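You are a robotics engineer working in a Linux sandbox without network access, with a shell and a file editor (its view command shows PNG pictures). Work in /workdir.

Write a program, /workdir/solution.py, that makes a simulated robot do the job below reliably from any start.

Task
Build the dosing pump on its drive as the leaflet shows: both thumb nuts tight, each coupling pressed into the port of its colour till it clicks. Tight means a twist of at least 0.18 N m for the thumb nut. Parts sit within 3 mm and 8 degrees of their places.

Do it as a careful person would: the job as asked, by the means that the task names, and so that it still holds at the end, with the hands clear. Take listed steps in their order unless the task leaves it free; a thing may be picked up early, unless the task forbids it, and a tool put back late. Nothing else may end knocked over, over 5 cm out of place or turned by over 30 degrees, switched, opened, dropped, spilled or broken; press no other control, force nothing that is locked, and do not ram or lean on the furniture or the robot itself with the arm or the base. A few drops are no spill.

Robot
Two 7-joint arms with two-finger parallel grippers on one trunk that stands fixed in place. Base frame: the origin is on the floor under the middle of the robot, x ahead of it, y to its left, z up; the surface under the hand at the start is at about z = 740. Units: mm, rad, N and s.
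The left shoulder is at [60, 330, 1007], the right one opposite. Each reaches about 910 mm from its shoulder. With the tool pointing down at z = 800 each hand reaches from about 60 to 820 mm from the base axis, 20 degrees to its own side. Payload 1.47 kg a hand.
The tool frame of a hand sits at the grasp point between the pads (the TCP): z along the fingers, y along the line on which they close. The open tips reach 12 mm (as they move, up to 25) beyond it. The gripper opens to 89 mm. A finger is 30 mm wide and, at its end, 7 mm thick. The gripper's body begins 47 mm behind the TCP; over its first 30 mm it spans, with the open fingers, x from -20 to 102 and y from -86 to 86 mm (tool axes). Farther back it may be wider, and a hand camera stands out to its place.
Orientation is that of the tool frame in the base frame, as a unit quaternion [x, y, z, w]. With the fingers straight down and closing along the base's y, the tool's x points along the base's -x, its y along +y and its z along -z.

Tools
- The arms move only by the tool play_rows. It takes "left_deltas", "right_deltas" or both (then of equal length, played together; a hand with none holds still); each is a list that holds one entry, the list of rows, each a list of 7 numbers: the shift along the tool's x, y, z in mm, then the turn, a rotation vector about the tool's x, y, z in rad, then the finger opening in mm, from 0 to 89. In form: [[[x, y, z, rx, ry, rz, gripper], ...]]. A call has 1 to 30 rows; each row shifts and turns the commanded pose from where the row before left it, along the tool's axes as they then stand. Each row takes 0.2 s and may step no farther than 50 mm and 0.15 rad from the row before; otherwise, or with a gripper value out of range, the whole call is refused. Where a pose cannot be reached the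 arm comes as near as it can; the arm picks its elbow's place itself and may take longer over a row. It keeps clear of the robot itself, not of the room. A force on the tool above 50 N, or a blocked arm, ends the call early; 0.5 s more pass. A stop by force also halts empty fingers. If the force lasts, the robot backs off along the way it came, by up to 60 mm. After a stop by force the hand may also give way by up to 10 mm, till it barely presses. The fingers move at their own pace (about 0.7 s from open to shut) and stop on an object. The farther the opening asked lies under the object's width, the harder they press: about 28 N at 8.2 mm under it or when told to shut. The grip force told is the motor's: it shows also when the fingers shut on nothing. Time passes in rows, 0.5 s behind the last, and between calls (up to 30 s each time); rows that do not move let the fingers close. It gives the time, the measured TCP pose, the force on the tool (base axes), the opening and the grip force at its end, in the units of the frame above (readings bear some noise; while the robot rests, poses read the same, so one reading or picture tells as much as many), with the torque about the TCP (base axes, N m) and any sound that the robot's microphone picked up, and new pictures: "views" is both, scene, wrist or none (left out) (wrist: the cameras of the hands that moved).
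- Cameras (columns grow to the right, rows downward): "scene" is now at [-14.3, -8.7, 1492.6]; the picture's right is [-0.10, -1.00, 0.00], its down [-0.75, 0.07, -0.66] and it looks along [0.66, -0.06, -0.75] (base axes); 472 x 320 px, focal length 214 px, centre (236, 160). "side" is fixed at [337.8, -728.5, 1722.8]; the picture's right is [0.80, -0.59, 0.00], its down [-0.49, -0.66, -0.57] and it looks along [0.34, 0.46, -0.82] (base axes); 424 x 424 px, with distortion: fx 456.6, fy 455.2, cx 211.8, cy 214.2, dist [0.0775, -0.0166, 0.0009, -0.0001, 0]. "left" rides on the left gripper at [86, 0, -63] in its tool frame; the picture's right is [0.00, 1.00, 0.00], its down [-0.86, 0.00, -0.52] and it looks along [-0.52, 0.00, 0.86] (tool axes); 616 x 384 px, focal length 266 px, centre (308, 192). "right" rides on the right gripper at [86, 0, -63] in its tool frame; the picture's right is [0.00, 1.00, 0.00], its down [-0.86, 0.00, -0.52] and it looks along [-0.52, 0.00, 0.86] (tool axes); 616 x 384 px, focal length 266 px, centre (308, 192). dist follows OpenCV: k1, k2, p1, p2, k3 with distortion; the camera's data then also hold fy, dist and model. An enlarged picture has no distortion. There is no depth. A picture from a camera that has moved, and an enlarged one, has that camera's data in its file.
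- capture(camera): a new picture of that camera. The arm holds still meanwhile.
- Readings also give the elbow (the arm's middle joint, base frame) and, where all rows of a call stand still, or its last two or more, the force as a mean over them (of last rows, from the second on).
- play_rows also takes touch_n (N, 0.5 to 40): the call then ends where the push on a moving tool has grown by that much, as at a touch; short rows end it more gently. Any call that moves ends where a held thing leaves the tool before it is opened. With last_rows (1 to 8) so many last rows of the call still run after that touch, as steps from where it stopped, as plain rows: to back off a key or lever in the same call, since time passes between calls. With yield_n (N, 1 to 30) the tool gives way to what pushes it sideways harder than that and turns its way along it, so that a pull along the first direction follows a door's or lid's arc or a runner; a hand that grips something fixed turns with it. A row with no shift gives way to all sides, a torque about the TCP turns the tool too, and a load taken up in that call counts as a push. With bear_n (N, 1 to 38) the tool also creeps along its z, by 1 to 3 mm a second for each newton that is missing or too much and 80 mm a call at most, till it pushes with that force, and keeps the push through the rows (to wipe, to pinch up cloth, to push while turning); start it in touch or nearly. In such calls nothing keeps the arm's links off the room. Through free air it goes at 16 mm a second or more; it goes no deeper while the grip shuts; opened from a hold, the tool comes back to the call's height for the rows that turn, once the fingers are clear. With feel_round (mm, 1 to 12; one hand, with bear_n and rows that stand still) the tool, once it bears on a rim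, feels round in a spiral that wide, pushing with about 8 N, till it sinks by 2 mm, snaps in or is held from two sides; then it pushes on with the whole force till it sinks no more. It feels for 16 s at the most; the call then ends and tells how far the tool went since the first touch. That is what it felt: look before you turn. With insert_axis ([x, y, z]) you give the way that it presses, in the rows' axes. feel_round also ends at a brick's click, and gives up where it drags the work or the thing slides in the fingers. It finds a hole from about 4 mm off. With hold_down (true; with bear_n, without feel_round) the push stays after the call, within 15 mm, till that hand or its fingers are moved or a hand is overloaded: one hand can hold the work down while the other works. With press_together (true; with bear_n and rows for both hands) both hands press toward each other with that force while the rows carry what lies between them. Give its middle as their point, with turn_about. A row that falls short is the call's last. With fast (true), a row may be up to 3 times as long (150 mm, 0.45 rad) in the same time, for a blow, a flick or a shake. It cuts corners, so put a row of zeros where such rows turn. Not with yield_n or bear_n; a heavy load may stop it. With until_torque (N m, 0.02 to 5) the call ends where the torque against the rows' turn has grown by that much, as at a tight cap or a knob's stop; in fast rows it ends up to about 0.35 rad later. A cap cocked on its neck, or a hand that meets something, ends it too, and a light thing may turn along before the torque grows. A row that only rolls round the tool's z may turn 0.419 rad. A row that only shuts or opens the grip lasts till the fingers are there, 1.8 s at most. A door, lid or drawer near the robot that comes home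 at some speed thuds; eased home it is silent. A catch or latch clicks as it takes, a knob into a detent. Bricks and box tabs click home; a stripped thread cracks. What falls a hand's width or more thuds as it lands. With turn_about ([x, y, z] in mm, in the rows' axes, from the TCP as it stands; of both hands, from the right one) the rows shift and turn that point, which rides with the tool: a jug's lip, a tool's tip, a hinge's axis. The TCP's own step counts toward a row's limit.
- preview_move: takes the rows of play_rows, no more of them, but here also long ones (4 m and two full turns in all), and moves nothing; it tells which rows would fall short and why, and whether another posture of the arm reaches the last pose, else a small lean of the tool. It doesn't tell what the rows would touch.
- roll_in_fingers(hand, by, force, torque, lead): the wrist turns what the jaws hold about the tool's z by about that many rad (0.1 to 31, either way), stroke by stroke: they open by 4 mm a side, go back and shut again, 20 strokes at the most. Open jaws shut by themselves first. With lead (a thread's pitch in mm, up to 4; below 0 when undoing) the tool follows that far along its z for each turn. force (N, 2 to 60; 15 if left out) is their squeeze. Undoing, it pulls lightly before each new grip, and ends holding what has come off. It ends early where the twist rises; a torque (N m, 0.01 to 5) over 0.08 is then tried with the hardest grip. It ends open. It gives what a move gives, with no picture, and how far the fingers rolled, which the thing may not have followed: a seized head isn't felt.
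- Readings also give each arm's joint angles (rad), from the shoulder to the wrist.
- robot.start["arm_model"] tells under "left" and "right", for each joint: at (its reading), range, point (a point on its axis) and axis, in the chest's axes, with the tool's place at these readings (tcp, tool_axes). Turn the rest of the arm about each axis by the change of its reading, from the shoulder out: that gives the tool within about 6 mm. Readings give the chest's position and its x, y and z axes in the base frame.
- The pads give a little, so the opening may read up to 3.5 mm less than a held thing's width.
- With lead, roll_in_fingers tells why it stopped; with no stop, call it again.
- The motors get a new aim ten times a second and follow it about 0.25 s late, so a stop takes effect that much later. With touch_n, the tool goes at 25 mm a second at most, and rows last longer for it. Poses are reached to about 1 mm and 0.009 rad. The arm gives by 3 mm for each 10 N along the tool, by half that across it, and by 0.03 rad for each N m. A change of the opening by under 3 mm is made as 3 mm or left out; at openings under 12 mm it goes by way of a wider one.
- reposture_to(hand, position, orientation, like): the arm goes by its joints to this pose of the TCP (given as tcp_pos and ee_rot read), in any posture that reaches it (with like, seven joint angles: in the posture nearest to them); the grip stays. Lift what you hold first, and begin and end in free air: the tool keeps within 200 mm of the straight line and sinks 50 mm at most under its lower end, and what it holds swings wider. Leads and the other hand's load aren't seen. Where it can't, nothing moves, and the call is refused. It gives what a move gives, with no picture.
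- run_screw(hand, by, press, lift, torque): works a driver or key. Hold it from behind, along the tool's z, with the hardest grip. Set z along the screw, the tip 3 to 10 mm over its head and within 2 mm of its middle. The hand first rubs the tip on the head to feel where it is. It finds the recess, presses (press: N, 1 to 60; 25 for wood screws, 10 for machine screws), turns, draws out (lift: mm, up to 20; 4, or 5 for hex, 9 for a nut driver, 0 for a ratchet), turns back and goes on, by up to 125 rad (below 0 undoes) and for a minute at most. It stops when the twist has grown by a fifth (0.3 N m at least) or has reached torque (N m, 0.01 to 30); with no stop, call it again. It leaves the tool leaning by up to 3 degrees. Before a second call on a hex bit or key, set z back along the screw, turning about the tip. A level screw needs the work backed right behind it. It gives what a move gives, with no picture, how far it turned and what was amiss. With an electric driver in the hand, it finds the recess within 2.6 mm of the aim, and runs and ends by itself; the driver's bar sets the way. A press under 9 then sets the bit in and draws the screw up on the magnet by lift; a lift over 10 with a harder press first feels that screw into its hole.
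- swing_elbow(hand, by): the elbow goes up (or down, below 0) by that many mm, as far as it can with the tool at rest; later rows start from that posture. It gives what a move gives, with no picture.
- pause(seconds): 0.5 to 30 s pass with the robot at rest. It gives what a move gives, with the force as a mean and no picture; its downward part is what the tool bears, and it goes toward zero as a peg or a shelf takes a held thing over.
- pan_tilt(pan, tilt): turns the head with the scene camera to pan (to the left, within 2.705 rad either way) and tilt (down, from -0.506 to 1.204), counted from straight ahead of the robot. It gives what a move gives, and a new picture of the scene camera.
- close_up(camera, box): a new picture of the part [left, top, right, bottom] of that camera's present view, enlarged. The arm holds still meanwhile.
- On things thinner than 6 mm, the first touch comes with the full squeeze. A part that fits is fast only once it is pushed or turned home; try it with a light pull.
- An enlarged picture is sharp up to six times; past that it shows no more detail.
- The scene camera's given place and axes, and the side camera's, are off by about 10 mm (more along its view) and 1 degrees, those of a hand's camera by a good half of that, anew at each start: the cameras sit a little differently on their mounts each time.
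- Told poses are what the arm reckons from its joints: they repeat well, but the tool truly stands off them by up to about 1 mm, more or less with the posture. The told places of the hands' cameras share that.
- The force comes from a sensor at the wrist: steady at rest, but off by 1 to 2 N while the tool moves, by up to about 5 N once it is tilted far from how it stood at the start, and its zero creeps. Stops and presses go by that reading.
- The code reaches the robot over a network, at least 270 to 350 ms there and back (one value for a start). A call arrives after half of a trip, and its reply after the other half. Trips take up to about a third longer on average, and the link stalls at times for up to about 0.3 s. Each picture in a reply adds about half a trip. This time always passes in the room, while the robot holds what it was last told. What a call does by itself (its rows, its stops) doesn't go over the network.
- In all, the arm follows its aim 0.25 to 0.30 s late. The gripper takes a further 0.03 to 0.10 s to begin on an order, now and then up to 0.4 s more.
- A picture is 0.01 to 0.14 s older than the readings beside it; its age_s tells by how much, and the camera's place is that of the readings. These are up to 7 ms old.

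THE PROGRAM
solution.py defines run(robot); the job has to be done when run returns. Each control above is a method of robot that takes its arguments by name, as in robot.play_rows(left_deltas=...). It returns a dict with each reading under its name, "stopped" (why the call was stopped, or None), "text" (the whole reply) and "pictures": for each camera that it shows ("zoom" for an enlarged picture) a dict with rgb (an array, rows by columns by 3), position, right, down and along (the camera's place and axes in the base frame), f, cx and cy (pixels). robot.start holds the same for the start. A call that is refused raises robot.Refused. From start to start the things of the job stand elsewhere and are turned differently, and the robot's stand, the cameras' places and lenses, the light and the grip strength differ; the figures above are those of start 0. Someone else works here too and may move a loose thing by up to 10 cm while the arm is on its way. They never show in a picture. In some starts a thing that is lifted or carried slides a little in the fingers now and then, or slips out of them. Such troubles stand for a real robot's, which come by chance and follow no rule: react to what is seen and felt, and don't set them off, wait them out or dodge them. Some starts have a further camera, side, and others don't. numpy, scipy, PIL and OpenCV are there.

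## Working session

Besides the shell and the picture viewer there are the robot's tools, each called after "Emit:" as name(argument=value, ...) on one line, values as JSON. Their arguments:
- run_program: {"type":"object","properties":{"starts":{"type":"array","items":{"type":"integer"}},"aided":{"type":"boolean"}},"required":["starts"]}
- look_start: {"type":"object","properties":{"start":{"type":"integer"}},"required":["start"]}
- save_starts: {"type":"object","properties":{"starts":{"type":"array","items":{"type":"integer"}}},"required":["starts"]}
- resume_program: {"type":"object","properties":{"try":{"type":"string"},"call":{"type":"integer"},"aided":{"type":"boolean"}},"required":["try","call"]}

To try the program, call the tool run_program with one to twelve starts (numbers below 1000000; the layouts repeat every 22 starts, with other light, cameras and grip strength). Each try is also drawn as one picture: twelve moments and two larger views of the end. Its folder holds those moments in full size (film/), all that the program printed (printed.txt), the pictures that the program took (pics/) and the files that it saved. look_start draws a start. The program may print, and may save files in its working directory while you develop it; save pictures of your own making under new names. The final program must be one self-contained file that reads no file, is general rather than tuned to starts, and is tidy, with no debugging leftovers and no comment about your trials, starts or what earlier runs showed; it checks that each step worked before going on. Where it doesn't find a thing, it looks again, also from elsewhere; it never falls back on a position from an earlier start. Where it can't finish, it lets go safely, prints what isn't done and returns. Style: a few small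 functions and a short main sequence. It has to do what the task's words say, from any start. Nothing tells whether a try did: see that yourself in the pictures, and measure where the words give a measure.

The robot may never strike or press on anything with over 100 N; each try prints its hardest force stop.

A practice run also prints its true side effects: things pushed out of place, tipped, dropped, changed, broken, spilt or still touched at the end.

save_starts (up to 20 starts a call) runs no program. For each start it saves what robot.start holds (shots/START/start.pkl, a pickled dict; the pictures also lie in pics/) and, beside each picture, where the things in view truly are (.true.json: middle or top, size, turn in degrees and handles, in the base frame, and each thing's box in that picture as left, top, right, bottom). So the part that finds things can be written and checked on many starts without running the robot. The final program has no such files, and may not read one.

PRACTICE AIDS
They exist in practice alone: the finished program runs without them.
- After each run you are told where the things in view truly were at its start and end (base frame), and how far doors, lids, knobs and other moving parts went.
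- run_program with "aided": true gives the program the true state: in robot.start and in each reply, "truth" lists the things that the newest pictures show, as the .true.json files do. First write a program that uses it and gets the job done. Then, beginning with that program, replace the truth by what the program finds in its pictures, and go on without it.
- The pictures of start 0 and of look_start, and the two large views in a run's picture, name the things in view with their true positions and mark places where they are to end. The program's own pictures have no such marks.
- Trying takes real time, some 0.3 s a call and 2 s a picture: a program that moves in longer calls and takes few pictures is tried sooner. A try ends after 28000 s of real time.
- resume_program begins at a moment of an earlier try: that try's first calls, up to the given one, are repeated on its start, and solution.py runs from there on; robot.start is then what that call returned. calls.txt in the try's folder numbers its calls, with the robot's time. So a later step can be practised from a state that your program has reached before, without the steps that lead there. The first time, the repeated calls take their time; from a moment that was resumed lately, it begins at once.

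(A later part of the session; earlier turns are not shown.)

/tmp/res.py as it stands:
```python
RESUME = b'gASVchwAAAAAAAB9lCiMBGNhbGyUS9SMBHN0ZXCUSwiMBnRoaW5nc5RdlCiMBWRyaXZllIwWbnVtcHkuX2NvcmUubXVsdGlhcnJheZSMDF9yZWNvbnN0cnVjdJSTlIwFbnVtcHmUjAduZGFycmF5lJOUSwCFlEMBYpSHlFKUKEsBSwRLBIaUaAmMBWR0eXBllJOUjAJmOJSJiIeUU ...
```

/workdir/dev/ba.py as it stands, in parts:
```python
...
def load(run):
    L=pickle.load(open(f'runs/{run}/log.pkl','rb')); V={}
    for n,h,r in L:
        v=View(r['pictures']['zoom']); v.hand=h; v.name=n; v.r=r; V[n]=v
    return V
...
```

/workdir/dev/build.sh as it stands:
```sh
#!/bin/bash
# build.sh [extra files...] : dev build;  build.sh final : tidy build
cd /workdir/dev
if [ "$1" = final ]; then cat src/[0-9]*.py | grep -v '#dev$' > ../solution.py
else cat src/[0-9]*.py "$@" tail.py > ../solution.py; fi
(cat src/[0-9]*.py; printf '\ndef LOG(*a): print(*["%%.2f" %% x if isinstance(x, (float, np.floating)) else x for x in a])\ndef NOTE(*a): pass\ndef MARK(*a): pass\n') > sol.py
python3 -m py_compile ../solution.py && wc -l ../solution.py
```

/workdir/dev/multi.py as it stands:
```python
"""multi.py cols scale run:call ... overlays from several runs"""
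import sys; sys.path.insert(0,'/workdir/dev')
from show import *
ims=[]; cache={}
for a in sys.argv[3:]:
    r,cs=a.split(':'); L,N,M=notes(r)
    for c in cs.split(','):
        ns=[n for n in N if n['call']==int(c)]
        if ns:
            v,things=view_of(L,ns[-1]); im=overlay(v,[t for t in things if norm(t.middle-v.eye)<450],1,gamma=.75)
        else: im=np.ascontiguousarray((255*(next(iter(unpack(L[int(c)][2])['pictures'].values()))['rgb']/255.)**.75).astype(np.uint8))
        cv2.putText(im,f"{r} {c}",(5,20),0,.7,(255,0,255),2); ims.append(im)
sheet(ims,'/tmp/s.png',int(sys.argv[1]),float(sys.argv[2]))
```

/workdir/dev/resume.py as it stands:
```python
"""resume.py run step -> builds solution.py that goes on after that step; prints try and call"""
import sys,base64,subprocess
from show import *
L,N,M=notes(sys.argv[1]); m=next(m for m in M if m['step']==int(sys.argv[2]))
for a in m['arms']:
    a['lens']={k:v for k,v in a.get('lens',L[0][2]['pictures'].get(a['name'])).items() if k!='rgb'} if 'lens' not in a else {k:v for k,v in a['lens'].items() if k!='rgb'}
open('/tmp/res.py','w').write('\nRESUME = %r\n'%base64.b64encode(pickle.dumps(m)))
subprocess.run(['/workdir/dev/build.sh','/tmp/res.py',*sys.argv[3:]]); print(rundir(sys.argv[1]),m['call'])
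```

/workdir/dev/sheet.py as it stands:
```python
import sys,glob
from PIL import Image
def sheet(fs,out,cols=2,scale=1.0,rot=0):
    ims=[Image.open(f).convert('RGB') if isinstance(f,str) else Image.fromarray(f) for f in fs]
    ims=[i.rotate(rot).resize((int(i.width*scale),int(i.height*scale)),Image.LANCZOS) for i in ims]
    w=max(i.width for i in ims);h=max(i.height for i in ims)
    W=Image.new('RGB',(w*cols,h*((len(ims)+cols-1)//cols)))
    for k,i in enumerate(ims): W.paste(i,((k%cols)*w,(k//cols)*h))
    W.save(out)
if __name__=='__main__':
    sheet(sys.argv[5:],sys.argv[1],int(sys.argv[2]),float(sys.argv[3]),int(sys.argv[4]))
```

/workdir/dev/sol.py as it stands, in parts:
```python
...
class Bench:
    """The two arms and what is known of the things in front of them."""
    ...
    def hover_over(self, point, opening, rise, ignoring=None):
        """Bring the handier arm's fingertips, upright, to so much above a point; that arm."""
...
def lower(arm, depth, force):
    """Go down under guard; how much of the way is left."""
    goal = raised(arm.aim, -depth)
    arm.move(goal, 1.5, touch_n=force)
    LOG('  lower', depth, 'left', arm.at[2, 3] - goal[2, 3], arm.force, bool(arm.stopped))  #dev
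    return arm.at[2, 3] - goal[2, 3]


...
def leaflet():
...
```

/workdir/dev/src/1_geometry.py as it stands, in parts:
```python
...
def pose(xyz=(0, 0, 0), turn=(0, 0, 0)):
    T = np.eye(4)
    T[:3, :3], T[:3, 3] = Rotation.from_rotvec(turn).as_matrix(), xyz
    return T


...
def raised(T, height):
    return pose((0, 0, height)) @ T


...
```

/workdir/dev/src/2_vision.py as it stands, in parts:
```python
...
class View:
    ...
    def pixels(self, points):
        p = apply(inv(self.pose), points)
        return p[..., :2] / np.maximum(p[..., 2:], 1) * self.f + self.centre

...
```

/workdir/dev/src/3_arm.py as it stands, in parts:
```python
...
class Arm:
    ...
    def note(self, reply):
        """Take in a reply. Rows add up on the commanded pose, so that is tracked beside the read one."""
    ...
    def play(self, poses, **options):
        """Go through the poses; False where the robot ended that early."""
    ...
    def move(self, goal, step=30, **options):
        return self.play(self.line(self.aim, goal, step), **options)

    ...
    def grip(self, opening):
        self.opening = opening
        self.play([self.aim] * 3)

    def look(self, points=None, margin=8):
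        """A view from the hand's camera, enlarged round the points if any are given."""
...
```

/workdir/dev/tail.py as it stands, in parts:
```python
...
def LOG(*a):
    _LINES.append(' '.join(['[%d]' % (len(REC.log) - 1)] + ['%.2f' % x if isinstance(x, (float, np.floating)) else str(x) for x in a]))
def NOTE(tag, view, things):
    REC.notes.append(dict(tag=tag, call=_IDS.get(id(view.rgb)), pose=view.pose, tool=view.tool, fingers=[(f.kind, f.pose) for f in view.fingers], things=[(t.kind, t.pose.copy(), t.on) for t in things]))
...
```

Emit:
resume_program(try="018_start1", call=212)

```text
start 1: the program ran to its end; ended at 1209 s after 183 calls; force stops 0; side effects: none; picture: runs/019_start1/film.png
truly, at the start (base frame, mm): pump rotor middle [366.0, 142.0, 753.0], turned -179.0 degrees; pump roller middle [516.0, 239.0, 748.0], turned 176.0 degrees; pump roller middle [775.0, -39.0, 748.0], turned 9.0 degrees; pump roller middle [754.0, -93.0, 748.0], turned 107.0 degrees; pump roller middle [374.0, -32.0, 748.0], turned 89.0 degrees; rotor plate middle [452.0, -139.0, 750.0], turned -17.0 degrees; pump housing middle [543.0, -315.0, 753.0], turned 3.0 degrees; tube cassette middle [419.0, -507.0, 752.0], turned 119.0 degrees; pump cover middle [714.0, -287.0, 750.0], turned -78.0 degrees; thumb nut middle [695.0, -69.0, 749.0], turned -59.0 degrees; thumb nut middle [481.0, -15.0, 749.0], turned -64.0 degrees; inlet coupling middle [641.0, 320.0, 748.0], turned -8.0 degrees; outlet coupling middle [609.0, 170.0, 748.0], turned 34.0 degrees; coupling holder middle [720.0, 170.0, 751.0], turned -90.0 degrees
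truly, at the end (base frame, mm): pump rotor middle [610.0, -110.0, 808.0], turned 177.0 degrees; pump roller middle [625.0, -126.0, 807.0], turned -164.0 degrees; pump roller middle [627.0, -95.0, 807.0], turned 36.0 degrees; pump roller middle [593.0, -125.0, 807.0], turned 136.0 degrees; pump roller middle [594.0, -93.0, 807.0], turned 87.0 degrees; rotor plate middle [610.0, -110.0, 826.0], turned -3.0 degrees; pump housing middle [616.0, -110.0, 808.0], turned -90.0 degrees; tube cassette middle [596.0, -110.0, 807.0], turned -89.0 degrees; pump cover middle [615.0, -110.0, 832.0], turned -90.0 degrees; thumb nut middle [610.0, -168.0, 835.0], turned -36.0 degrees; thumb nut middle [610.0, -52.0, 835.0], turned -45.0 degrees; inlet coupling middle [553.0, -81.0, 833.0], turned -148.0 degrees; outlet coupling middle [609.0, 170.0, 748.0], turned 34.0 degrees; coupling holder middle [720.0, 170.0, 751.0], turned -90.0 degrees
inlet coupling, try 1: the inlet coupling has not clicked home
inlet coupling, try 2: the inlet coupling has not clicked home
inlet coupling, try 3: the inlet coupling has not clicked home
inlet coupling, try 4: the inlet coupling has not clicked home
inlet coupling, try 5: the inlet coupling has not clicked home
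inlet coupling, try 6: the inlet coupling has not clicked home
inlet coupling, try 7: the inlet coupling has not clicked home
inlet coupling, try 8: the inlet coupling has not clicked home
Stopped: gave up on the inlet coupling. Not done: inlet coupling, outlet coupling.
calls 184 cpu 45
```

```bash
cd /workdir; head -75 runs/019_start1/dev.txt | cut -c1-330; python3 dev/show.py 19 after 3 0.8 
```

```text
[0] nut [479.07 -13.91 747.33] right cost 0.75 width 25.70 lean 0.00 direct
[2]   seen 1.65 [479.62 -14.91 747.12] [ 0.55 -0.99 -0.22]
[4]   grip 25.70 25.70 [0.2 0.1 0.4]
[6]   load 0.56 [-0.95  0.01  0.55] [ 0.02  1.66 -0.  ] [0.55 0.54 0.56 0.53 0.54 0.56 0.54]
[9]   load 0.59 [ 0.87 -0.23 -0.38] [-0.6  -0.56  0.02] [0.58 0.57 0.58 0.58 0.56 0.59 0.58]
[9]   seat drive 0.26 [ 1.81 -0.89  1.38] [ 0.02  0.49 -0.56]
[9]   change [ 2.12  1.66 -2.04] [-0.44  0.62  0.48]
[10]   miss [-0.18  0.25  0.07] False
[11]   lower 14.92 left 1.47 [-0.9 -0.4  1.4] False
[11]   seated 4.53 [ 0.3   0.62  0.22  1.49 -0.15  1.07  0.04]
[13]   away [-0.2  0.4 -0.5] None
[15]   seat drive 0.28 [ 0.15 -0.18  0.75] [0.41 0.25 0.17]
[15]   inspect edges 0.48 colours 1.00 height 3.11
[17]   lower 25 left -1.82 [-0.2  0.2 -0.5] False
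[18]   roll [610.1 -52.  857.6] [ 0.1  0.1 -0.8] ['t: 622.1', 'fingers rolled: 18.675', 'strokes: 7']
[19]   roll [609.6 -52.1 854.7] [-0.3  0.  -0.8] ['t: 682.2', 'fingers rolled: 15.708', 'strokes: 6']
[20]   roll [609.5 -51.9 854.2] [-0.4  0.2 -0.7] ['t: 706.8', 'fingers rolled: 2.426', 'strokes: 3', 'stopped: the twist at the wrist rose to the torque asked for']
[23]   seat drive 0.35 [-0.93 -0.26 -0.96] [ 0.44 -0.77  0.02]
[23]   inspect edges 0.52 colours 0.95 height -1.31
[23] nut [692.34 -67.64 747.17] right cost 1.65 width 25.70 lean 0.00 direct
[25]   seen 0.98 [693.39 -68.32 747.08] [ 1.05 -0.68 -0.09]
[27]   grip 26.00 25.70 [ 0.  -0.1 -0.4]
[29]   load 0.49 [ 1.08 -0.15 -1.06] [-0.11 -0.54 -0.  ] [0.44 0.38 0.4  0.49 0.19 0.27 0.21]
[32]   load 0.62 [-0.33  0.44 -0.04] [-0.01  0.92  0.  ] [0.61 0.54 0.58 0.62 0.55 0.58 0.61]
[32]   seat drive 0.35 [ 1.27 -0.03  0.21] [-0.48  0.56  0.51]
[32]   change [ 1.3  -0.28 -0.86] [ 0.01 -0.5  -0.51]
[33]   miss [-0.72 -0.2  -0.54] False
[34]   lower 15.52 left 8.45 [-0.6 -0.2 -0.5] True
[34]   seated 11.03 [ 0.19  0.46  0.11  1.71 -0.06  0.98  0.06]
[35]   feel 2.63 [0.  0.  0.1] ['t: 736.5', "right joints allow a turn about the tool's z of: [3.665, -3.665]", 'the right tool went since the first touch: [-1.9, -0.5, -8.5]', 'stopped in row 3 (right hand): it sank and bears again, or is held from two sides; the commanded pose is now the measured one']
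[37]   away [-0.1  0.  -0.6] None
[39]   seat drive 0.32 [-0.35 -0.42  0.07] [ 0.21 -0.16 -0.12]
[39]   inspect edges 0.55 colours 0.96 height 3.57
[41]   lower 25 left -0.89 [-0.1 -0.1 -0.7] False
[42]   roll [ 610.2 -168.   857.2] [-0.3  0.1 -0.6] ['t: 812.7', 'fingers rolled: 19.024', 'strokes: 7']
[43]   roll [ 610.2 -167.8  855.1] [-0.2 -0.1 -0.7] ['t: 872.8', 'fingers rolled: 15.708', 'strokes: 6']
[44]   roll [ 609.7 -167.9  854.6] [-0.2 -0.1 -1. ] ['t: 905.5', 'fingers rolled: 3.019', 'strokes: 4', 'stopped: the twist at the wrist rose to the torque asked for']
[47]   seat drive 0.34 [0.3  0.42 0.24] [-0.51  0.51  0.14]
[47]   inspect edges 0.52 colours 0.99 height -2.24
[47] inlet coupling [639.22 320.31 747.78] left cost 4.26 width 16.80 lean 10.00 direct
[51]   seen 1.45 [639.9  319.99 747.7 ] [ 0.68 -0.32 -0.07]
[53]   grip 16.70 16.80 [0.2 0.6 1. ]
[55]   load 0.48 [ 0.14 -0.12  1.48] [-0.19 -0.2   0.  ] [0.48 0.43 0.48 0.46 0.35 0.42 0.46]
[58]   load 0.52 [-0.1  -0.09 -0.56] [ 0.1  -0.18 -0.  ] [0.51 0.51 0.52 0.5  0.52 0.51 0.49]
[58]   seat drive 0.38 [ 0.11  0.58 -0.44] [-0.07 -0.04 -0.17]
[58]   seat cassette 0.49 [1.09 0.2  0.  ] [ 0.    0.   -0.22]
[58]   change [ 0.03 -0.38  0.49] [-0.51 -0.07  0.14]
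[59]   miss [-1.07 -0.32 -0.35] False
[60]   lower 15.84 left 14.03 [0.7 0.7 1.3] True
[60]   seated 14.75 [ 1.35  0.94 -0.35  1.51 -1.19  1.31  2.36]
[61]   feel 6.26 [0.5 0.9 2. ] ['t: 946.3', "left joints allow a turn about the tool's z of: [5.411, -0.698]", 'the left tool went since the first touch: [-3.8, 0.0, -9.0]', 'stopped in row 3 (left hand): it sank and bears again, or is held from two sides; the commanded pose is now the measured one']
[63]   away [0.3 0.7 0.7] None
[65]   seat drive 0.41 [ 0.29  0.43 -0.19] [-0.25 -0.17 -0.38]
[65]   seat cassette 0.64 [-0.64  1.06  0.03] [0.01 0.04 1.22]
[65]   inspect edges 0.33 colours 0.95 height 6.40
[67]   lower 20 left 4.20 [0.2 0.6 1. ] True
[68]   press 5.21 [553.7 -80.1 881.2] [-1.5  3.1 17.6] ['t: 965.7', "left joints allow a turn about the tool's z of: [3.316, -3.316]"]
[69]   press 5.21 [554.4 -80.6 881.2] [-5.9  7.1 28.6] ['t: 968.9', "left joints allow a turn about the tool's z of: [3.316, -3.316]"]
[70]   press 4.81 [555.  -81.2 880.8] [-8.1  9.5 37.5] ['t: 972.1', "left joints allow a turn about the tool's z of: [3.316, -3.316]"]
[73]   seat drive 0.43 [-1.14 -1.02 -0.1 ] [0.25 0.4  0.39]
[73]   seat cassette 0.71 [ 0.47 -0.69 -0.15] [-0.03 -0.04 -0.79]
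[73]   inspect edges 0.34 colours 0.46 height 5.20
[73] TROUBLE the inlet coupling has not clicked home
[76]   away [0.  0.7 0.4] None
[80]   seat drive 0.40 [-0.11 -0.11  0.5 ] [ 0.02  0.35 -0.06]
[80]   seat cassette 0.71 [-0.4   0.26 -0.16] [-0.03 -0.04  0.64]
[80]   inspect edges 0.35 colours 0.92 height 4.66
[82]   lower 20 left 5.13 [-0.1  1.   1.2] True
[83]   press 4.52 [551.9 -81.4 880.6] [-1.4  2.8 17.8] ['t: 997.2', "left joints allow a turn about the tool's z of: [3.316, -3.316]"]
[84]   press 4.12 [553.  -82.1 880.2] [-4.   6.5 28. ] ['t: 1000.5', "left joints allow a turn about the tool's z of: [3.316, -3.316]"]
[85]   press 3.82 [554.  -81.9 879.9] [-7.1  9.5 37.3] ['t: 1003.7', "left joints allow a turn about the tool's z of: [3.316, -3.316]"]
[88]   seat drive 0.47 [ 0.07  0.37 -0.71] [0.22 0.24 0.02]
[88]   seat cassette 0.74 [ 0.17 -0.39  0.02] [-0.01  0.01 -0.42]
[88]   inspect edges 0.27 colours 0.46 height 3.86
[88] TROUBLE the inlet coupling has not clicked home
40
```

```bash
cd /workdir; grep press runs/019_start1/dev.txt | cut -c1-80 | tail -12; python3 dev/multi.py 2 1 19:64,71,79,57
```

```text
[128]   press 4.99 [553.  -81.9 880.1] [-2.8  3.1 18.2] ['t: 1093.5', "left join
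[129]   press 4.69 [553.1 -82.7 879.8] [-6.1  5.7 27.3] ['t: 1096.8', "left join
[130]   press 4.59 [553.2 -82.7 879.7] [-11.1  10.4  38.4] ['t: 1100.0', "left j
[143]   press 4.99 [553.2 -81.5 880.2] [-1.7  3.  17.5] ['t: 1125.8', "left join
[144]   press 4.99 [553.9 -81.8 880.2] [-4.7  7.  28. ] ['t: 1129.1', "left join
[145]   press 4.49 [554.3 -81.8 879.7] [-9.5 11.  37.9] ['t: 1132.3', "left join
[158]   press 4.86 [553.3 -80.9 880.2] [-1.5  4.4 17.9] ['t: 1158.0', "left join
[159]   press 4.76 [553.7 -81.  880.1] [-4.3  7.3 27.3] ['t: 1161.2', "left join
[160]   press 4.26 [554.4 -80.9 879.6] [-9.2 12.2 38.3] ['t: 1164.5', "left join
[173]   press 4.63 [553.  -80.9 879.8] [-3.2  5.1 17.6] ['t: 1189.7', "left join
[174]   press 4.53 [553.4 -81.  879.7] [-5.8  7.8 27.9] ['t: 1192.9', "left join
[175]   press 4.33 [553.6 -81.1 879.5] [-11.2  13.3  37.9] ['t: 1196.1', "left jTraceback (most recent call last):
  File "/workdir/dev/multi.py", line 11, in <module>
    else: im=np.ascontiguousarray((255*(next(iter(unpack(L[int(c)][2])['pictures'].values()))['rgb']/255.)**.75).astype(np.uint8))
                                        ~~~~^^^^^^^^^^^^^^^^^^^^^^^^^^^^^^^^^^^^^^^^^^^^^^^^^
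StopIteration
```

View /tmp/s.png

```text
read_image /tmp/s.png failed: ret.returncode=1, ret.stderr=b'convert: the picture is 1476x4298 pixels; each side may be at most 4096\n'
```

```bash
cd /workdir; python3 dev/multi.py 2 1 19:64,72,79,57,65,80
```

```text
(no output)
```

View /tmp/s.png

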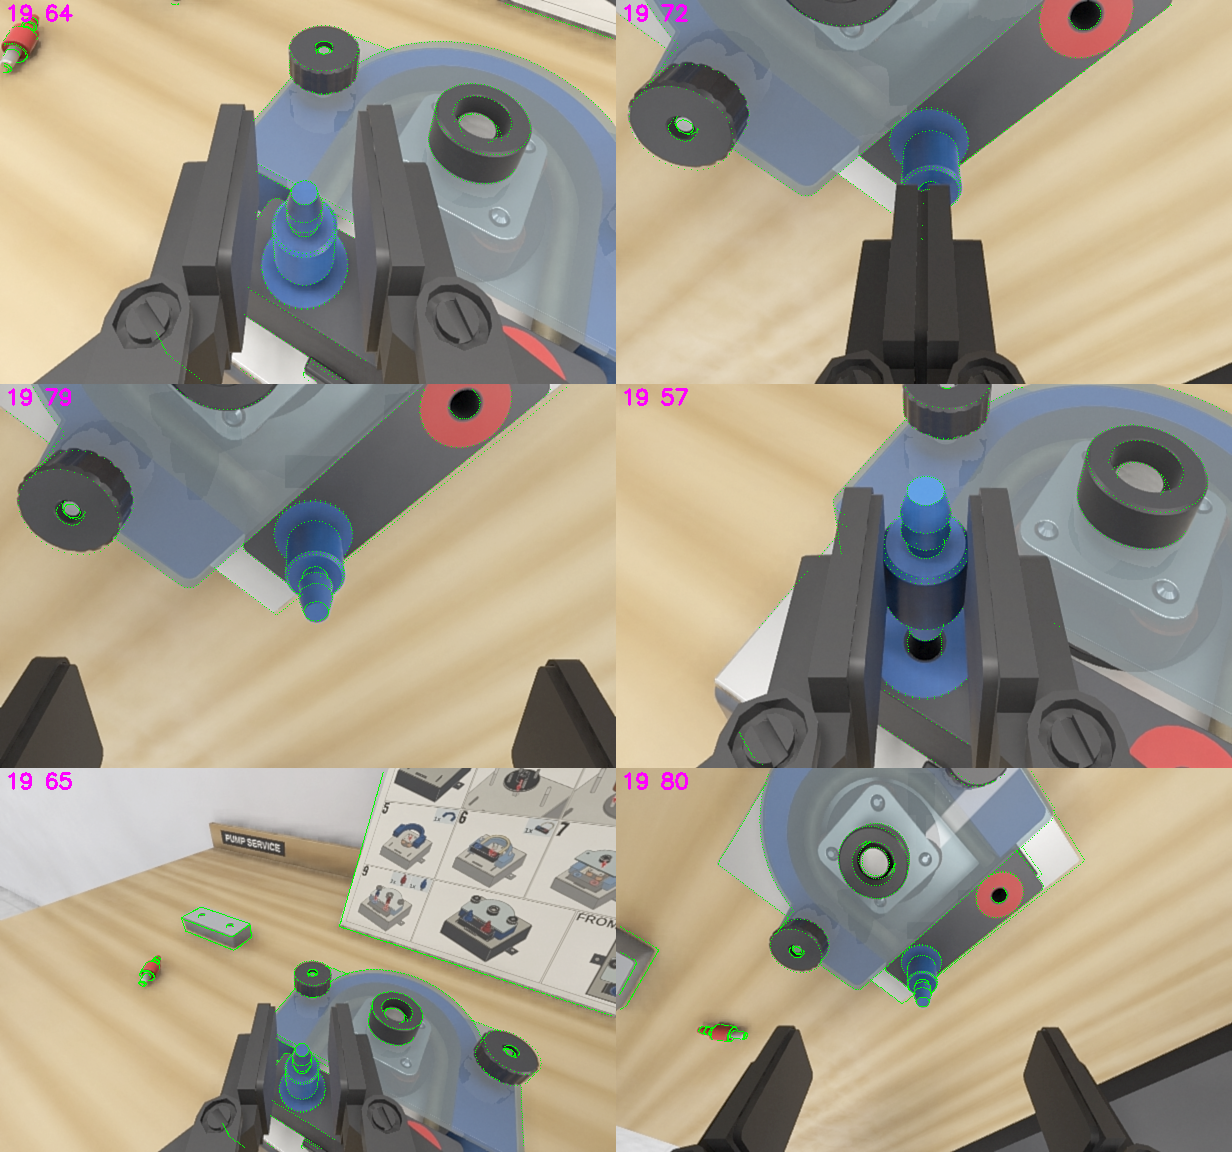

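```bash
cd /workdir; python3 - <<'E'
import json,glob
ks=set()
for f in glob.glob('shots/*/pics/*.true.json'):
    d=json.load(open(f)); ks|=set(d)
    for t in d['things']: ks|={(t['name'],k) for k in t if k not in('name','centre','size','yaw','tilt','foot_top_z','box')}
print(ks)
for t in json.load(open('shots/0/pics/000_scene.true.json'))['things']:
    if 'coupl' in t['name']: print(t)
E
ls pics | head -30; for r in runs/00[1-4]*; do echo $r $(ls $r/pics | wc -l); done; ls runs/001*/pics | head -40; tail -5 runs/019_start1/calls.txt | cut -c1-200
```

```text
{'time_s', 'things'}
{'name': 'inlet coupling', 'centre': [824.0, 126.0, 748.0], 'size': [17.0, 17.0, 47.0], 'yaw': -76.0, 'tilt': 90, 'foot_top_z': [740.0, 757.0]}
{'name': 'outlet coupling', 'centre': [564.0, 249.0, 748.0], 'size': [17.0, 17.0, 47.0], 'yaw': -39.0, 'tilt': 90, 'foot_top_z': [740.0, 757.0], 'box': [160, 174, 169, 182]}
{'name': 'coupling holder', 'centre': [769.0, 97.0, 751.0], 'size': [100.0, 40.0, 22.0], 'yaw': -120.0, 'tilt': 0, 'foot_top_z': [740.0, 762.0], 'box': [189, 136, 211, 149]}
runs/003_start0 0
runs/004_start0 0
391 1201.0 s capture
392 1202.5 s play_rows
393 1205.0 s play_rows
394 1207.0 s play_rows
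395 1209.2 s reposture_tols: cannot access 'runs/003_start0/pics': No such file or directory
ls: cannot access 'runs/004_start0/pics': No such file or directory
ls: cannot access 'runs/001*/pics': No such file or directory
```

```bash
cd /workdir; sed -n '274,278p' runs/019_start1/calls.txt; cat > solution.py <<'E'
import cv2
def run(robot):
    for i,b in enumerate([(345,85,455,160),(425,100,545,190),(520,120,616,210),(265,260,345,330)]):
        p=robot.close_up(camera='left',box=list(b))['pictures']['zoom']['rgb']
        cv2.imwrite(f'leaf{i}.png',p[...,::-1])
E
```

```text
274 947.9 s play_rows
275 950.4 s play_rows
276 950.7 s close_up
277 951.1 s capture
278 958.7 s play_rows
```

Emit:
resume_program(try="019_start1", call=275)

```text
start 1: the program ran to its end; ended at 952 s after 4 calls; force stops 0; side effects: none; picture: runs/020_start1/film.png
truly, at the start (base frame, mm): pump rotor middle [366.0, 142.0, 753.0], turned -179.0 degrees; pump roller middle [516.0, 239.0, 748.0], turned 176.0 degrees; pump roller middle [775.0, -39.0, 748.0], turned 9.0 degrees; pump roller middle [754.0, -93.0, 748.0], turned 107.0 degrees; pump roller middle [374.0, -32.0, 748.0], turned 89.0 degrees; rotor plate middle [452.0, -139.0, 750.0], turned -17.0 degrees; pump housing middle [543.0, -315.0, 753.0], turned 3.0 degrees; tube cassette middle [419.0, -507.0, 752.0], turned 119.0 degrees; pump cover middle [714.0, -287.0, 750.0], turned -78.0 degrees; thumb nut middle [695.0, -69.0, 749.0], turned -59.0 degrees; thumb nut middle [481.0, -15.0, 749.0], turned -64.0 degrees; inlet coupling middle [641.0, 320.0, 748.0], turned -8.0 degrees; outlet coupling middle [609.0, 170.0, 748.0], turned 34.0 degrees; coupling holder middle [720.0, 170.0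, 751.0], turned -90.0 degrees
truly, at the end (base frame, mm): rotor plate middle [610.0, -110.0, 826.0], turned -3.0 degrees; pump housing middle [616.0, -110.0, 808.0], turned -90.0 degrees; tube cassette middle [594.0, -109.0, 807.0], turned -89.0 degrees; pump cover middle [615.0, -110.0, 832.0], turned -90.0 degrees; inlet coupling middle [549.0, -80.0, 834.0], turned -149.0 degrees; coupling holder middle [720.0, 170.0, 751.0], turned -90.0 degrees; leaflet middle [916.0, -195.0, 873.0], turned -93.0 degrees
```

```bash
cd /workdir; dev/build.sh; python3 - <<'E'
import sys,cv2; sys.path.insert(0,'dev')
from sheet import sheet
sheet([cv2.imread(f'runs/020_start1/leaf{i}.png')[...,::-1].copy() for i in range(4)],'/tmp/s.png',2,1)
E
```

```text
1365 ../solution.py
```

View /tmp/s.png

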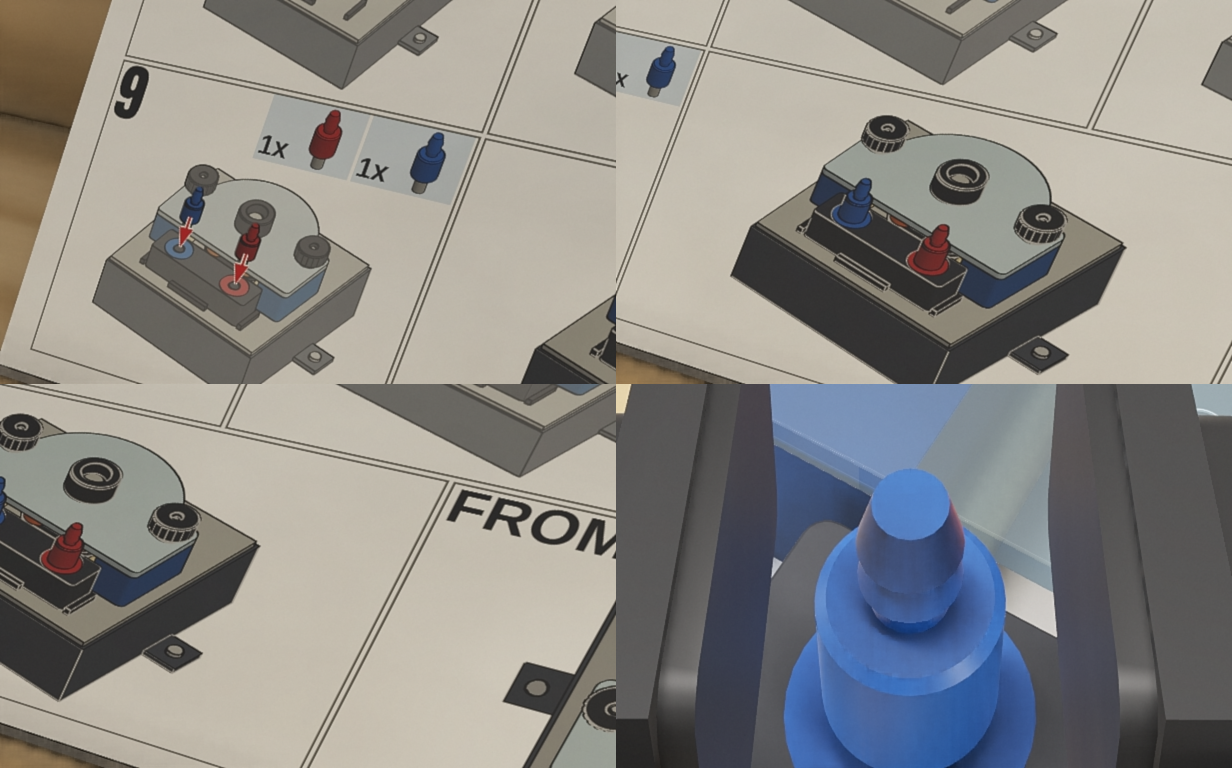

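```bash
cd /workdir/dev; cat > /tmp/x.py <<'E'

def run(robot):
    arm = Arm.__new__(Arm); m = _pickle.loads(_b.b64decode(RESUME)); vars(arm).update(m['arms'][0]); arm.robot = robot; arm.load = None
    arm.lens = {**arm.lens, 'rgb': np.zeros((384, 616, 3), np.uint8)}; arm.opening = 23; arm.note(robot.start); arm.aim = arm.at
    def say(tag): LOG(tag, arm.at[:3, 3], arm.width, arm.force, [l for l in arm.text.split('\n') if not l.startswith(('left_', 'right_', 'chest', 'head', 'left j'))])
    home = arm.at
    arm.move(raised(home, -29), 4, touch_n=4); say('down'); arm.grip(7); say('grip')
    for k in range(14):
        arm.play([raised(arm.aim, 1.9)] * 2); say('pull')
    NOTE('x', arm.look(), [])
    arm.move(raised(arm.at, -0.1), 4)
    for k in range(24):
        arm.play([raised(arm.aim, -1.9)] * 2); say('push')
        if arm.force[2] > 38: break
    NOTE('x', arm.look(), [])
    arm.aim = arm.at; arm.grip(24); arm.move(raised(home, 40), 10)
    arm.move(pose((190, -60, 0)) @ arm.aim, 20)
    v = arm.look(); NOTE('x', v, [])
    p = v.pixels(np.array([915., -170, 810])); LOG(p)
    for dx, dy in ((0, 0), (-80, 0), (-80, 50), (0, 50), (-80, -50), (0, -50)):
        c = np.clip(p + (dx, dy), (52, 33), (563, 350)); robot.close_up(camera='left', box=[c[0] - 51, c[1] - 32, c[0] + 51, c[1] + 32])
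E
python3 resume.py 18_1 8 /tmp/x.py
```

```text
1388 ../solution.py
018_start1 212
```

Emit:
resume_program(try="019_start1", call=275)

```text
start 1: the program ran to its end; ended at 1016 s after 53 calls; force stops 0; side effects: none; picture: runs/021_start1/film.png
truly, at the start (base frame, mm): pump rotor middle [366.0, 142.0, 753.0], turned -179.0 degrees; pump roller middle [516.0, 239.0, 748.0], turned 176.0 degrees; pump roller middle [775.0, -39.0, 748.0], turned 9.0 degrees; pump roller middle [754.0, -93.0, 748.0], turned 107.0 degrees; pump roller middle [374.0, -32.0, 748.0], turned 89.0 degrees; rotor plate middle [452.0, -139.0, 750.0], turned -17.0 degrees; pump housing middle [543.0, -315.0, 753.0], turned 3.0 degrees; tube cassette middle [419.0, -507.0, 752.0], turned 119.0 degrees; pump cover middle [714.0, -287.0, 750.0], turned -78.0 degrees; thumb nut middle [695.0, -69.0, 749.0], turned -59.0 degrees; thumb nut middle [481.0, -15.0, 749.0], turned -64.0 degrees; inlet coupling middle [641.0, 320.0, 748.0], turned -8.0 degrees; outlet coupling middle [609.0, 170.0, 748.0], turned 34.0 degrees; coupling holder middle [720.0, 170.0, 751.0], turned -90.0 degrees
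truly, at the end (base frame, mm): pump rotor middle [610.0, -110.0, 808.0], turned 179.0 degrees; pump roller middle [594.0, -93.0, 807.0], turned 88.0 degrees; rotor plate middle [609.0, -110.0, 826.0], turned -2.0 degrees; pump housing middle [616.0, -110.0, 808.0], turned -90.0 degrees; tube cassette middle [594.0, -109.0, 807.0], turned -90.0 degrees; pump cover middle [615.0, -110.0, 832.0], turned -90.0 degrees; thumb nut middle [610.0, -168.0, 835.0], turned -36.0 degrees; thumb nut middle [610.0, -52.0, 835.0], turned -45.0 degrees; inlet coupling middle [550.0, -79.0, 830.0], turned -149.0 degrees; outlet coupling middle [609.0, 170.0, 748.0], turned 34.0 degrees; leaflet middle [916.0, -195.0, 873.0], turned -93.0 degrees; coupling holder middle [720.0, 170.0, 751.0], turned -90.0 degrees
calls 54 cpu 0
```

```bash
cd /workdir; cut -c1-170 runs/021_start1/dev.txt; python3 dev/multi.py 3 0.8 21:17,42,47,48,49,50,51,52,53
```

```text
[1] down [531.3 -90.3 840.5] 22.90 [0.2 1.  1.2] ['t: 952.8']
[2] grip [531.4 -90.3 840.8] 16.70 [0.2 0.9 1.4] ['t: 954.4']
[3] pull [531.5 -90.3 842.9] 16.70 [0.2 0.9 0.4] ['t: 955.7']
[4] pull [531.5 -90.4 844.8] 16.70 [0.3 0.5 0.2] ['t: 956.9']
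[5] pull [531.3 -90.3 846.3] 16.70 [0.2 0.7 0.1] ['t: 958.1']
[6] pull [531.6 -90.4 848.3] 16.70 [0.2 0.7 0.3] ['t: 959.4']
[7] pull [531.5 -90.4 850.1] 16.70 [0.3 0.5 0.3] ['t: 960.6']
[8] pull [531.5 -90.1 851.6] 16.70 [0.4 0.9 0.2] ['t: 961.9']
[9] pull [531.5 -90.  852.1] 16.70 [ 1.1  0.7 -4.6] ['t: 963.1']
[10] pull [531.9 -89.8 853.4] 16.70 [  2.2   0.1 -11.2] ['t: 964.3']
[11] pull [532.6 -89.8 854.2] 16.70 [  4.5  -0.1 -15.2] ['t: 965.6']
[12] pull [532.7 -89.7 854.6] 17.10 [  4.8  -0.1 -17.1] ['t: 966.8']
[13] pull [532.3 -89.6 854.8] 17.10 [  6.2  -0.8 -20.4] ['t: 968.0']
[14] pull [533.  -89.4 856.6] 17.10 [  6.2  -1.3 -19.9] ['t: 969.3']
[15] pull [530.8 -90.  864.2] 16.70 [0.3 0.7 0.7] ['t: 971.3']
[16] pull [531.4 -90.9 868.1] 16.70 [0.3 0.8 0.7] ['t: 973.3']
[19] push [531.6 -90.3 865.6] 16.70 [0.  0.8 0.8] ['t: 976.1']
[20] push [531.5 -90.4 863.9] 16.70 [0. 1. 1.] ['t: 977.3']
[21] push [531.6 -90.5 861.5] 16.70 [0.3 0.6 1.2] ['t: 978.5']
[22] push [531.4 -90.  859.3] 16.70 [0.4 0.5 1. ] ['t: 979.8']
[23] push [531.5 -90.2 858.4] 16.70 [0.2 0.8 0.8] ['t: 981.0']
[24] push [531.5 -90.1 856. ] 16.70 [0.1 0.8 0.9] ['t: 982.2']
[25] push [531.6 -90.4 854.1] 16.70 [0.1 0.7 1. ] ['t: 983.5']
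[26] push [531.6 -90.2 851.8] 16.70 [0.1 0.8 1.2] ['t: 984.7']
[27] push [531.3 -90.3 850.9] 16.70 [0.3 0.8 0.9] ['t: 986.0']
[28] push [531.6 -90.3 849. ] 16.70 [0.4 0.4 2. ] ['t: 987.2']
[29] push [532.1 -90.2 847.1] 16.70 [0.4 1.1 2.9] ['t: 988.4']
[30] push [531.9 -90.5 846.4] 16.70 [-0.5  1.8  5.3] ['t: 989.7']
[31] push [531.9 -90.7 845.5] 16.70 [-1.3  2.2  7.6] ['t: 990.9']
[32] push [532.4 -90.8 844.8] 16.70 [-2.1  2.4  9.3] ['t: 992.1']
[33] push [532.4 -90.7 842.1] 16.70 [0.5 1.2 7.3] ['t: 993.4']
[34] push [532.4 -90.8 841.9] 16.70 [-0.5  1.5  9.5] ['t: 994.6']
[35] push [532.5 -90.8 841.2] 16.70 [-1.5  2.1 12.4] ['t: 995.8']
[36] push [532.6 -90.9 840.9] 16.70 [-2.   2.5 14.2] ['t: 997.1']
[37] push [532.7 -91.  840.5] 16.70 [-3.4  3.4 17. ] ['t: 998.3']
[38] push [532.9 -91.  840.3] 16.70 [-2.4  2.8 18.5] ['t: 999.5']
[39] push [533.  -91.3 839.6] 16.70 [-3.5  3.3 21.4] ['t: 1000.8']
[40] push [533.3 -91.4 839.2] 16.70 [-4.6  3.9 23.7] ['t: 1002.0']
[41] push [533.6 -91.5 836.5] 17.10 [-3.4  3.6 22.1] ['t: 1003.2', 'heard: snap']
[42] push [533.6 -91.5 836.4] 17.10 [-3.8  3.4 25.1] ['t: 1004.5']
[47] [434.67 180.75]Traceback (most recent call last):
  File "/workdir/dev/multi.py", line 11, in <module>
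    else: im=np.ascontiguousarray((255*(next(iter(unpack(L[int(c)][2])['pictures'].values()))['rgb']/255.)**.75).astype(np.uint8))
                                        ~~~~^^^^^^^^^^^^^^^^^^^^^^^^^^^^^^^^^^^^^^^^^^^^^^^^^
StopIteration
```

View /tmp/s.png

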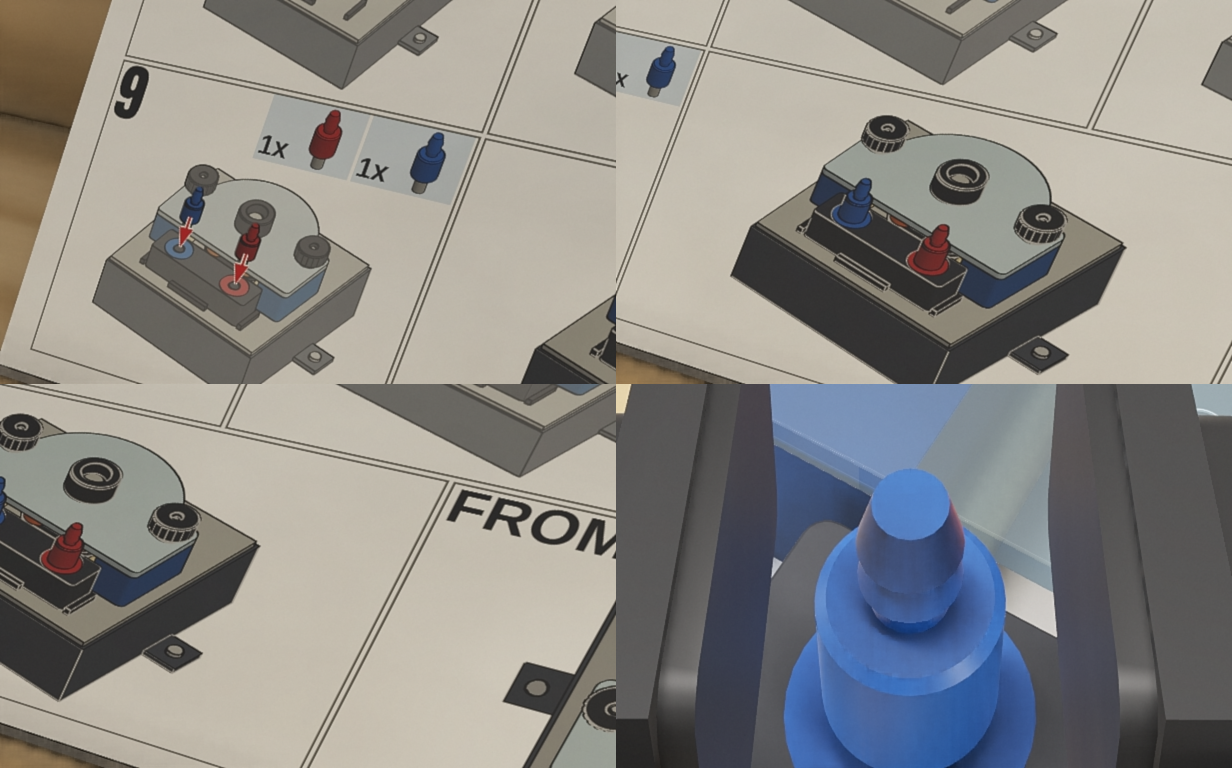

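```bash
cd /workdir/dev; cat > /tmp/x.py <<'E'

def run(robot):
    bench = Bench(robot)
    for a in bench.arms: a.note(robot.start); a.aim = a.at
    bench.busy = {bench.arms[0]}; bench.arms[0].opening = 23
    seat = leaflet()[11]
    top = np.array([549., -80, 857.5])
    arm = bench.hover_over(top, 0, 15)
    def say(tag): LOG(tag, arm.at[:3, 3], arm.width, arm.force, [l for l in arm.text.split('\n') if not l.startswith(('left_', 'right_', 'chest', 'head', 'left j', 'right j'))])
    lower(arm, 20, 3)
    for force in (10, 16, 22, 28, 33, 38):
        arm.play([arm.aim] * 12, bear_n=force, yield_n=1); say('yield')
        if 'snap' in arm.text: break
    arm.move(raised(arm.at, 20), 5)
    if 'snap' not in arm.text:
        lower(arm, 25, 3); zero = arm.force.copy()
        for k in range(14):
            side = (arm.force - zero) * (1, 1, 0)
            arm.play([pose(side * 0.3 + (0, 0, -3)) @ arm.aim] * 3); say('manual')
            if 'snap' in arm.text or arm.force[2] > 42: break
        arm.move(raised(arm.at, 40), 5)
E
python3 resume.py 18_1 8 /tmp/x.py
```

```text
1388 ../solution.py
018_start1 212
```

Emit:
resume_program(try="019_start1", call=275)

```text
start 1: the program ran to its end; ended at 956 s after 1 calls; force stops 0; side effects: none; picture: runs/022_start1/film.png
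truly, at the start (base frame, mm): pump rotor middle [366.0, 142.0, 753.0], turned -179.0 degrees; pump roller middle [516.0, 239.0, 748.0], turned 176.0 degrees; pump roller middle [775.0, -39.0, 748.0], turned 9.0 degrees; pump roller middle [754.0, -93.0, 748.0], turned 107.0 degrees; pump roller middle [374.0, -32.0, 748.0], turned 89.0 degrees; rotor plate middle [452.0, -139.0, 750.0], turned -17.0 degrees; pump housing middle [543.0, -315.0, 753.0], turned 3.0 degrees; tube cassette middle [419.0, -507.0, 752.0], turned 119.0 degrees; pump cover middle [714.0, -287.0, 750.0], turned -78.0 degrees; thumb nut middle [695.0, -69.0, 749.0], turned -59.0 degrees; thumb nut middle [481.0, -15.0, 749.0], turned -64.0 degrees; inlet coupling middle [641.0, 320.0, 748.0], turned -8.0 degrees; outlet coupling middle [609.0, 170.0, 748.0], turned 34.0 degrees; coupling holder middle [720.0, 170.0, 751.0], turned -90.0 degrees
truly, at the end (base frame, mm): pump rotor middle [610.0, -110.0, 808.0], turned 178.0 degrees; pump roller middle [593.0, -126.0, 807.0], turned 136.0 degrees; pump roller middle [594.0, -93.0, 807.0], turned 87.0 degrees; rotor plate middle [610.0, -110.0, 826.0], turned -2.0 degrees; pump housing middle [616.0, -110.0, 808.0], turned -90.0 degrees; tube cassette middle [594.0, -110.0, 807.0], turned -89.0 degrees; pump cover middle [615.0, -110.0, 832.0], turned -90.0 degrees; thumb nut middle [610.0, -168.0, 835.0], turned -36.0 degrees; thumb nut middle [610.0, -52.0, 835.0], turned -45.0 degrees; inlet coupling middle [550.0, -81.0, 834.0], turned -149.0 degrees; outlet coupling middle [609.0, 170.0, 748.0], turned 34.0 degrees; coupling holder middle [720.0, 170.0, 751.0], turned -90.0 degrees; leaflet middle [916.0, -195.0, 873.0], turned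 -93.0 degrees
~~~~~~^^^^^^^^^^^^^^^^^^^^^^^^^
  File "solution.py", line 890, in travel
    raise Trouble(f"the {arm.name} arm did not arrive ({arm.stopped})")
<run_path>.Trouble: the left arm did not arrive (stopped in row 19 (left hand): the held thing left the tool; the commanded pose is now the measured one)

calls 2 cpu 0
```

```bash
cd /workdir; cut -c1-230 runs/022_start1/dev.txt
```

```text
[1] Traceback (most recent call last):
  File "solution.py", line 1369, in run
    _run(REC)
    ~~~~^^^^^
  File "solution.py", line 1317, in run
    arm = bench.hover_over(top, 0, 15)
  File "solution.py", line 908, in hover_over
    self.travel(arm, raised(tool, rise))
    ~~~~~~~~~~~^^^^^^^^^^^^^^^^^^^^^^^^^
  File "solution.py", line 890, in travel
    raise Trouble(f"the {arm.name} arm did not arrive ({arm.stopped})")
<run_path>.Trouble: the left arm did not arrive (stopped in row 19 (left hand): the held thing left the tool; the commanded pose is now the measured one)
```

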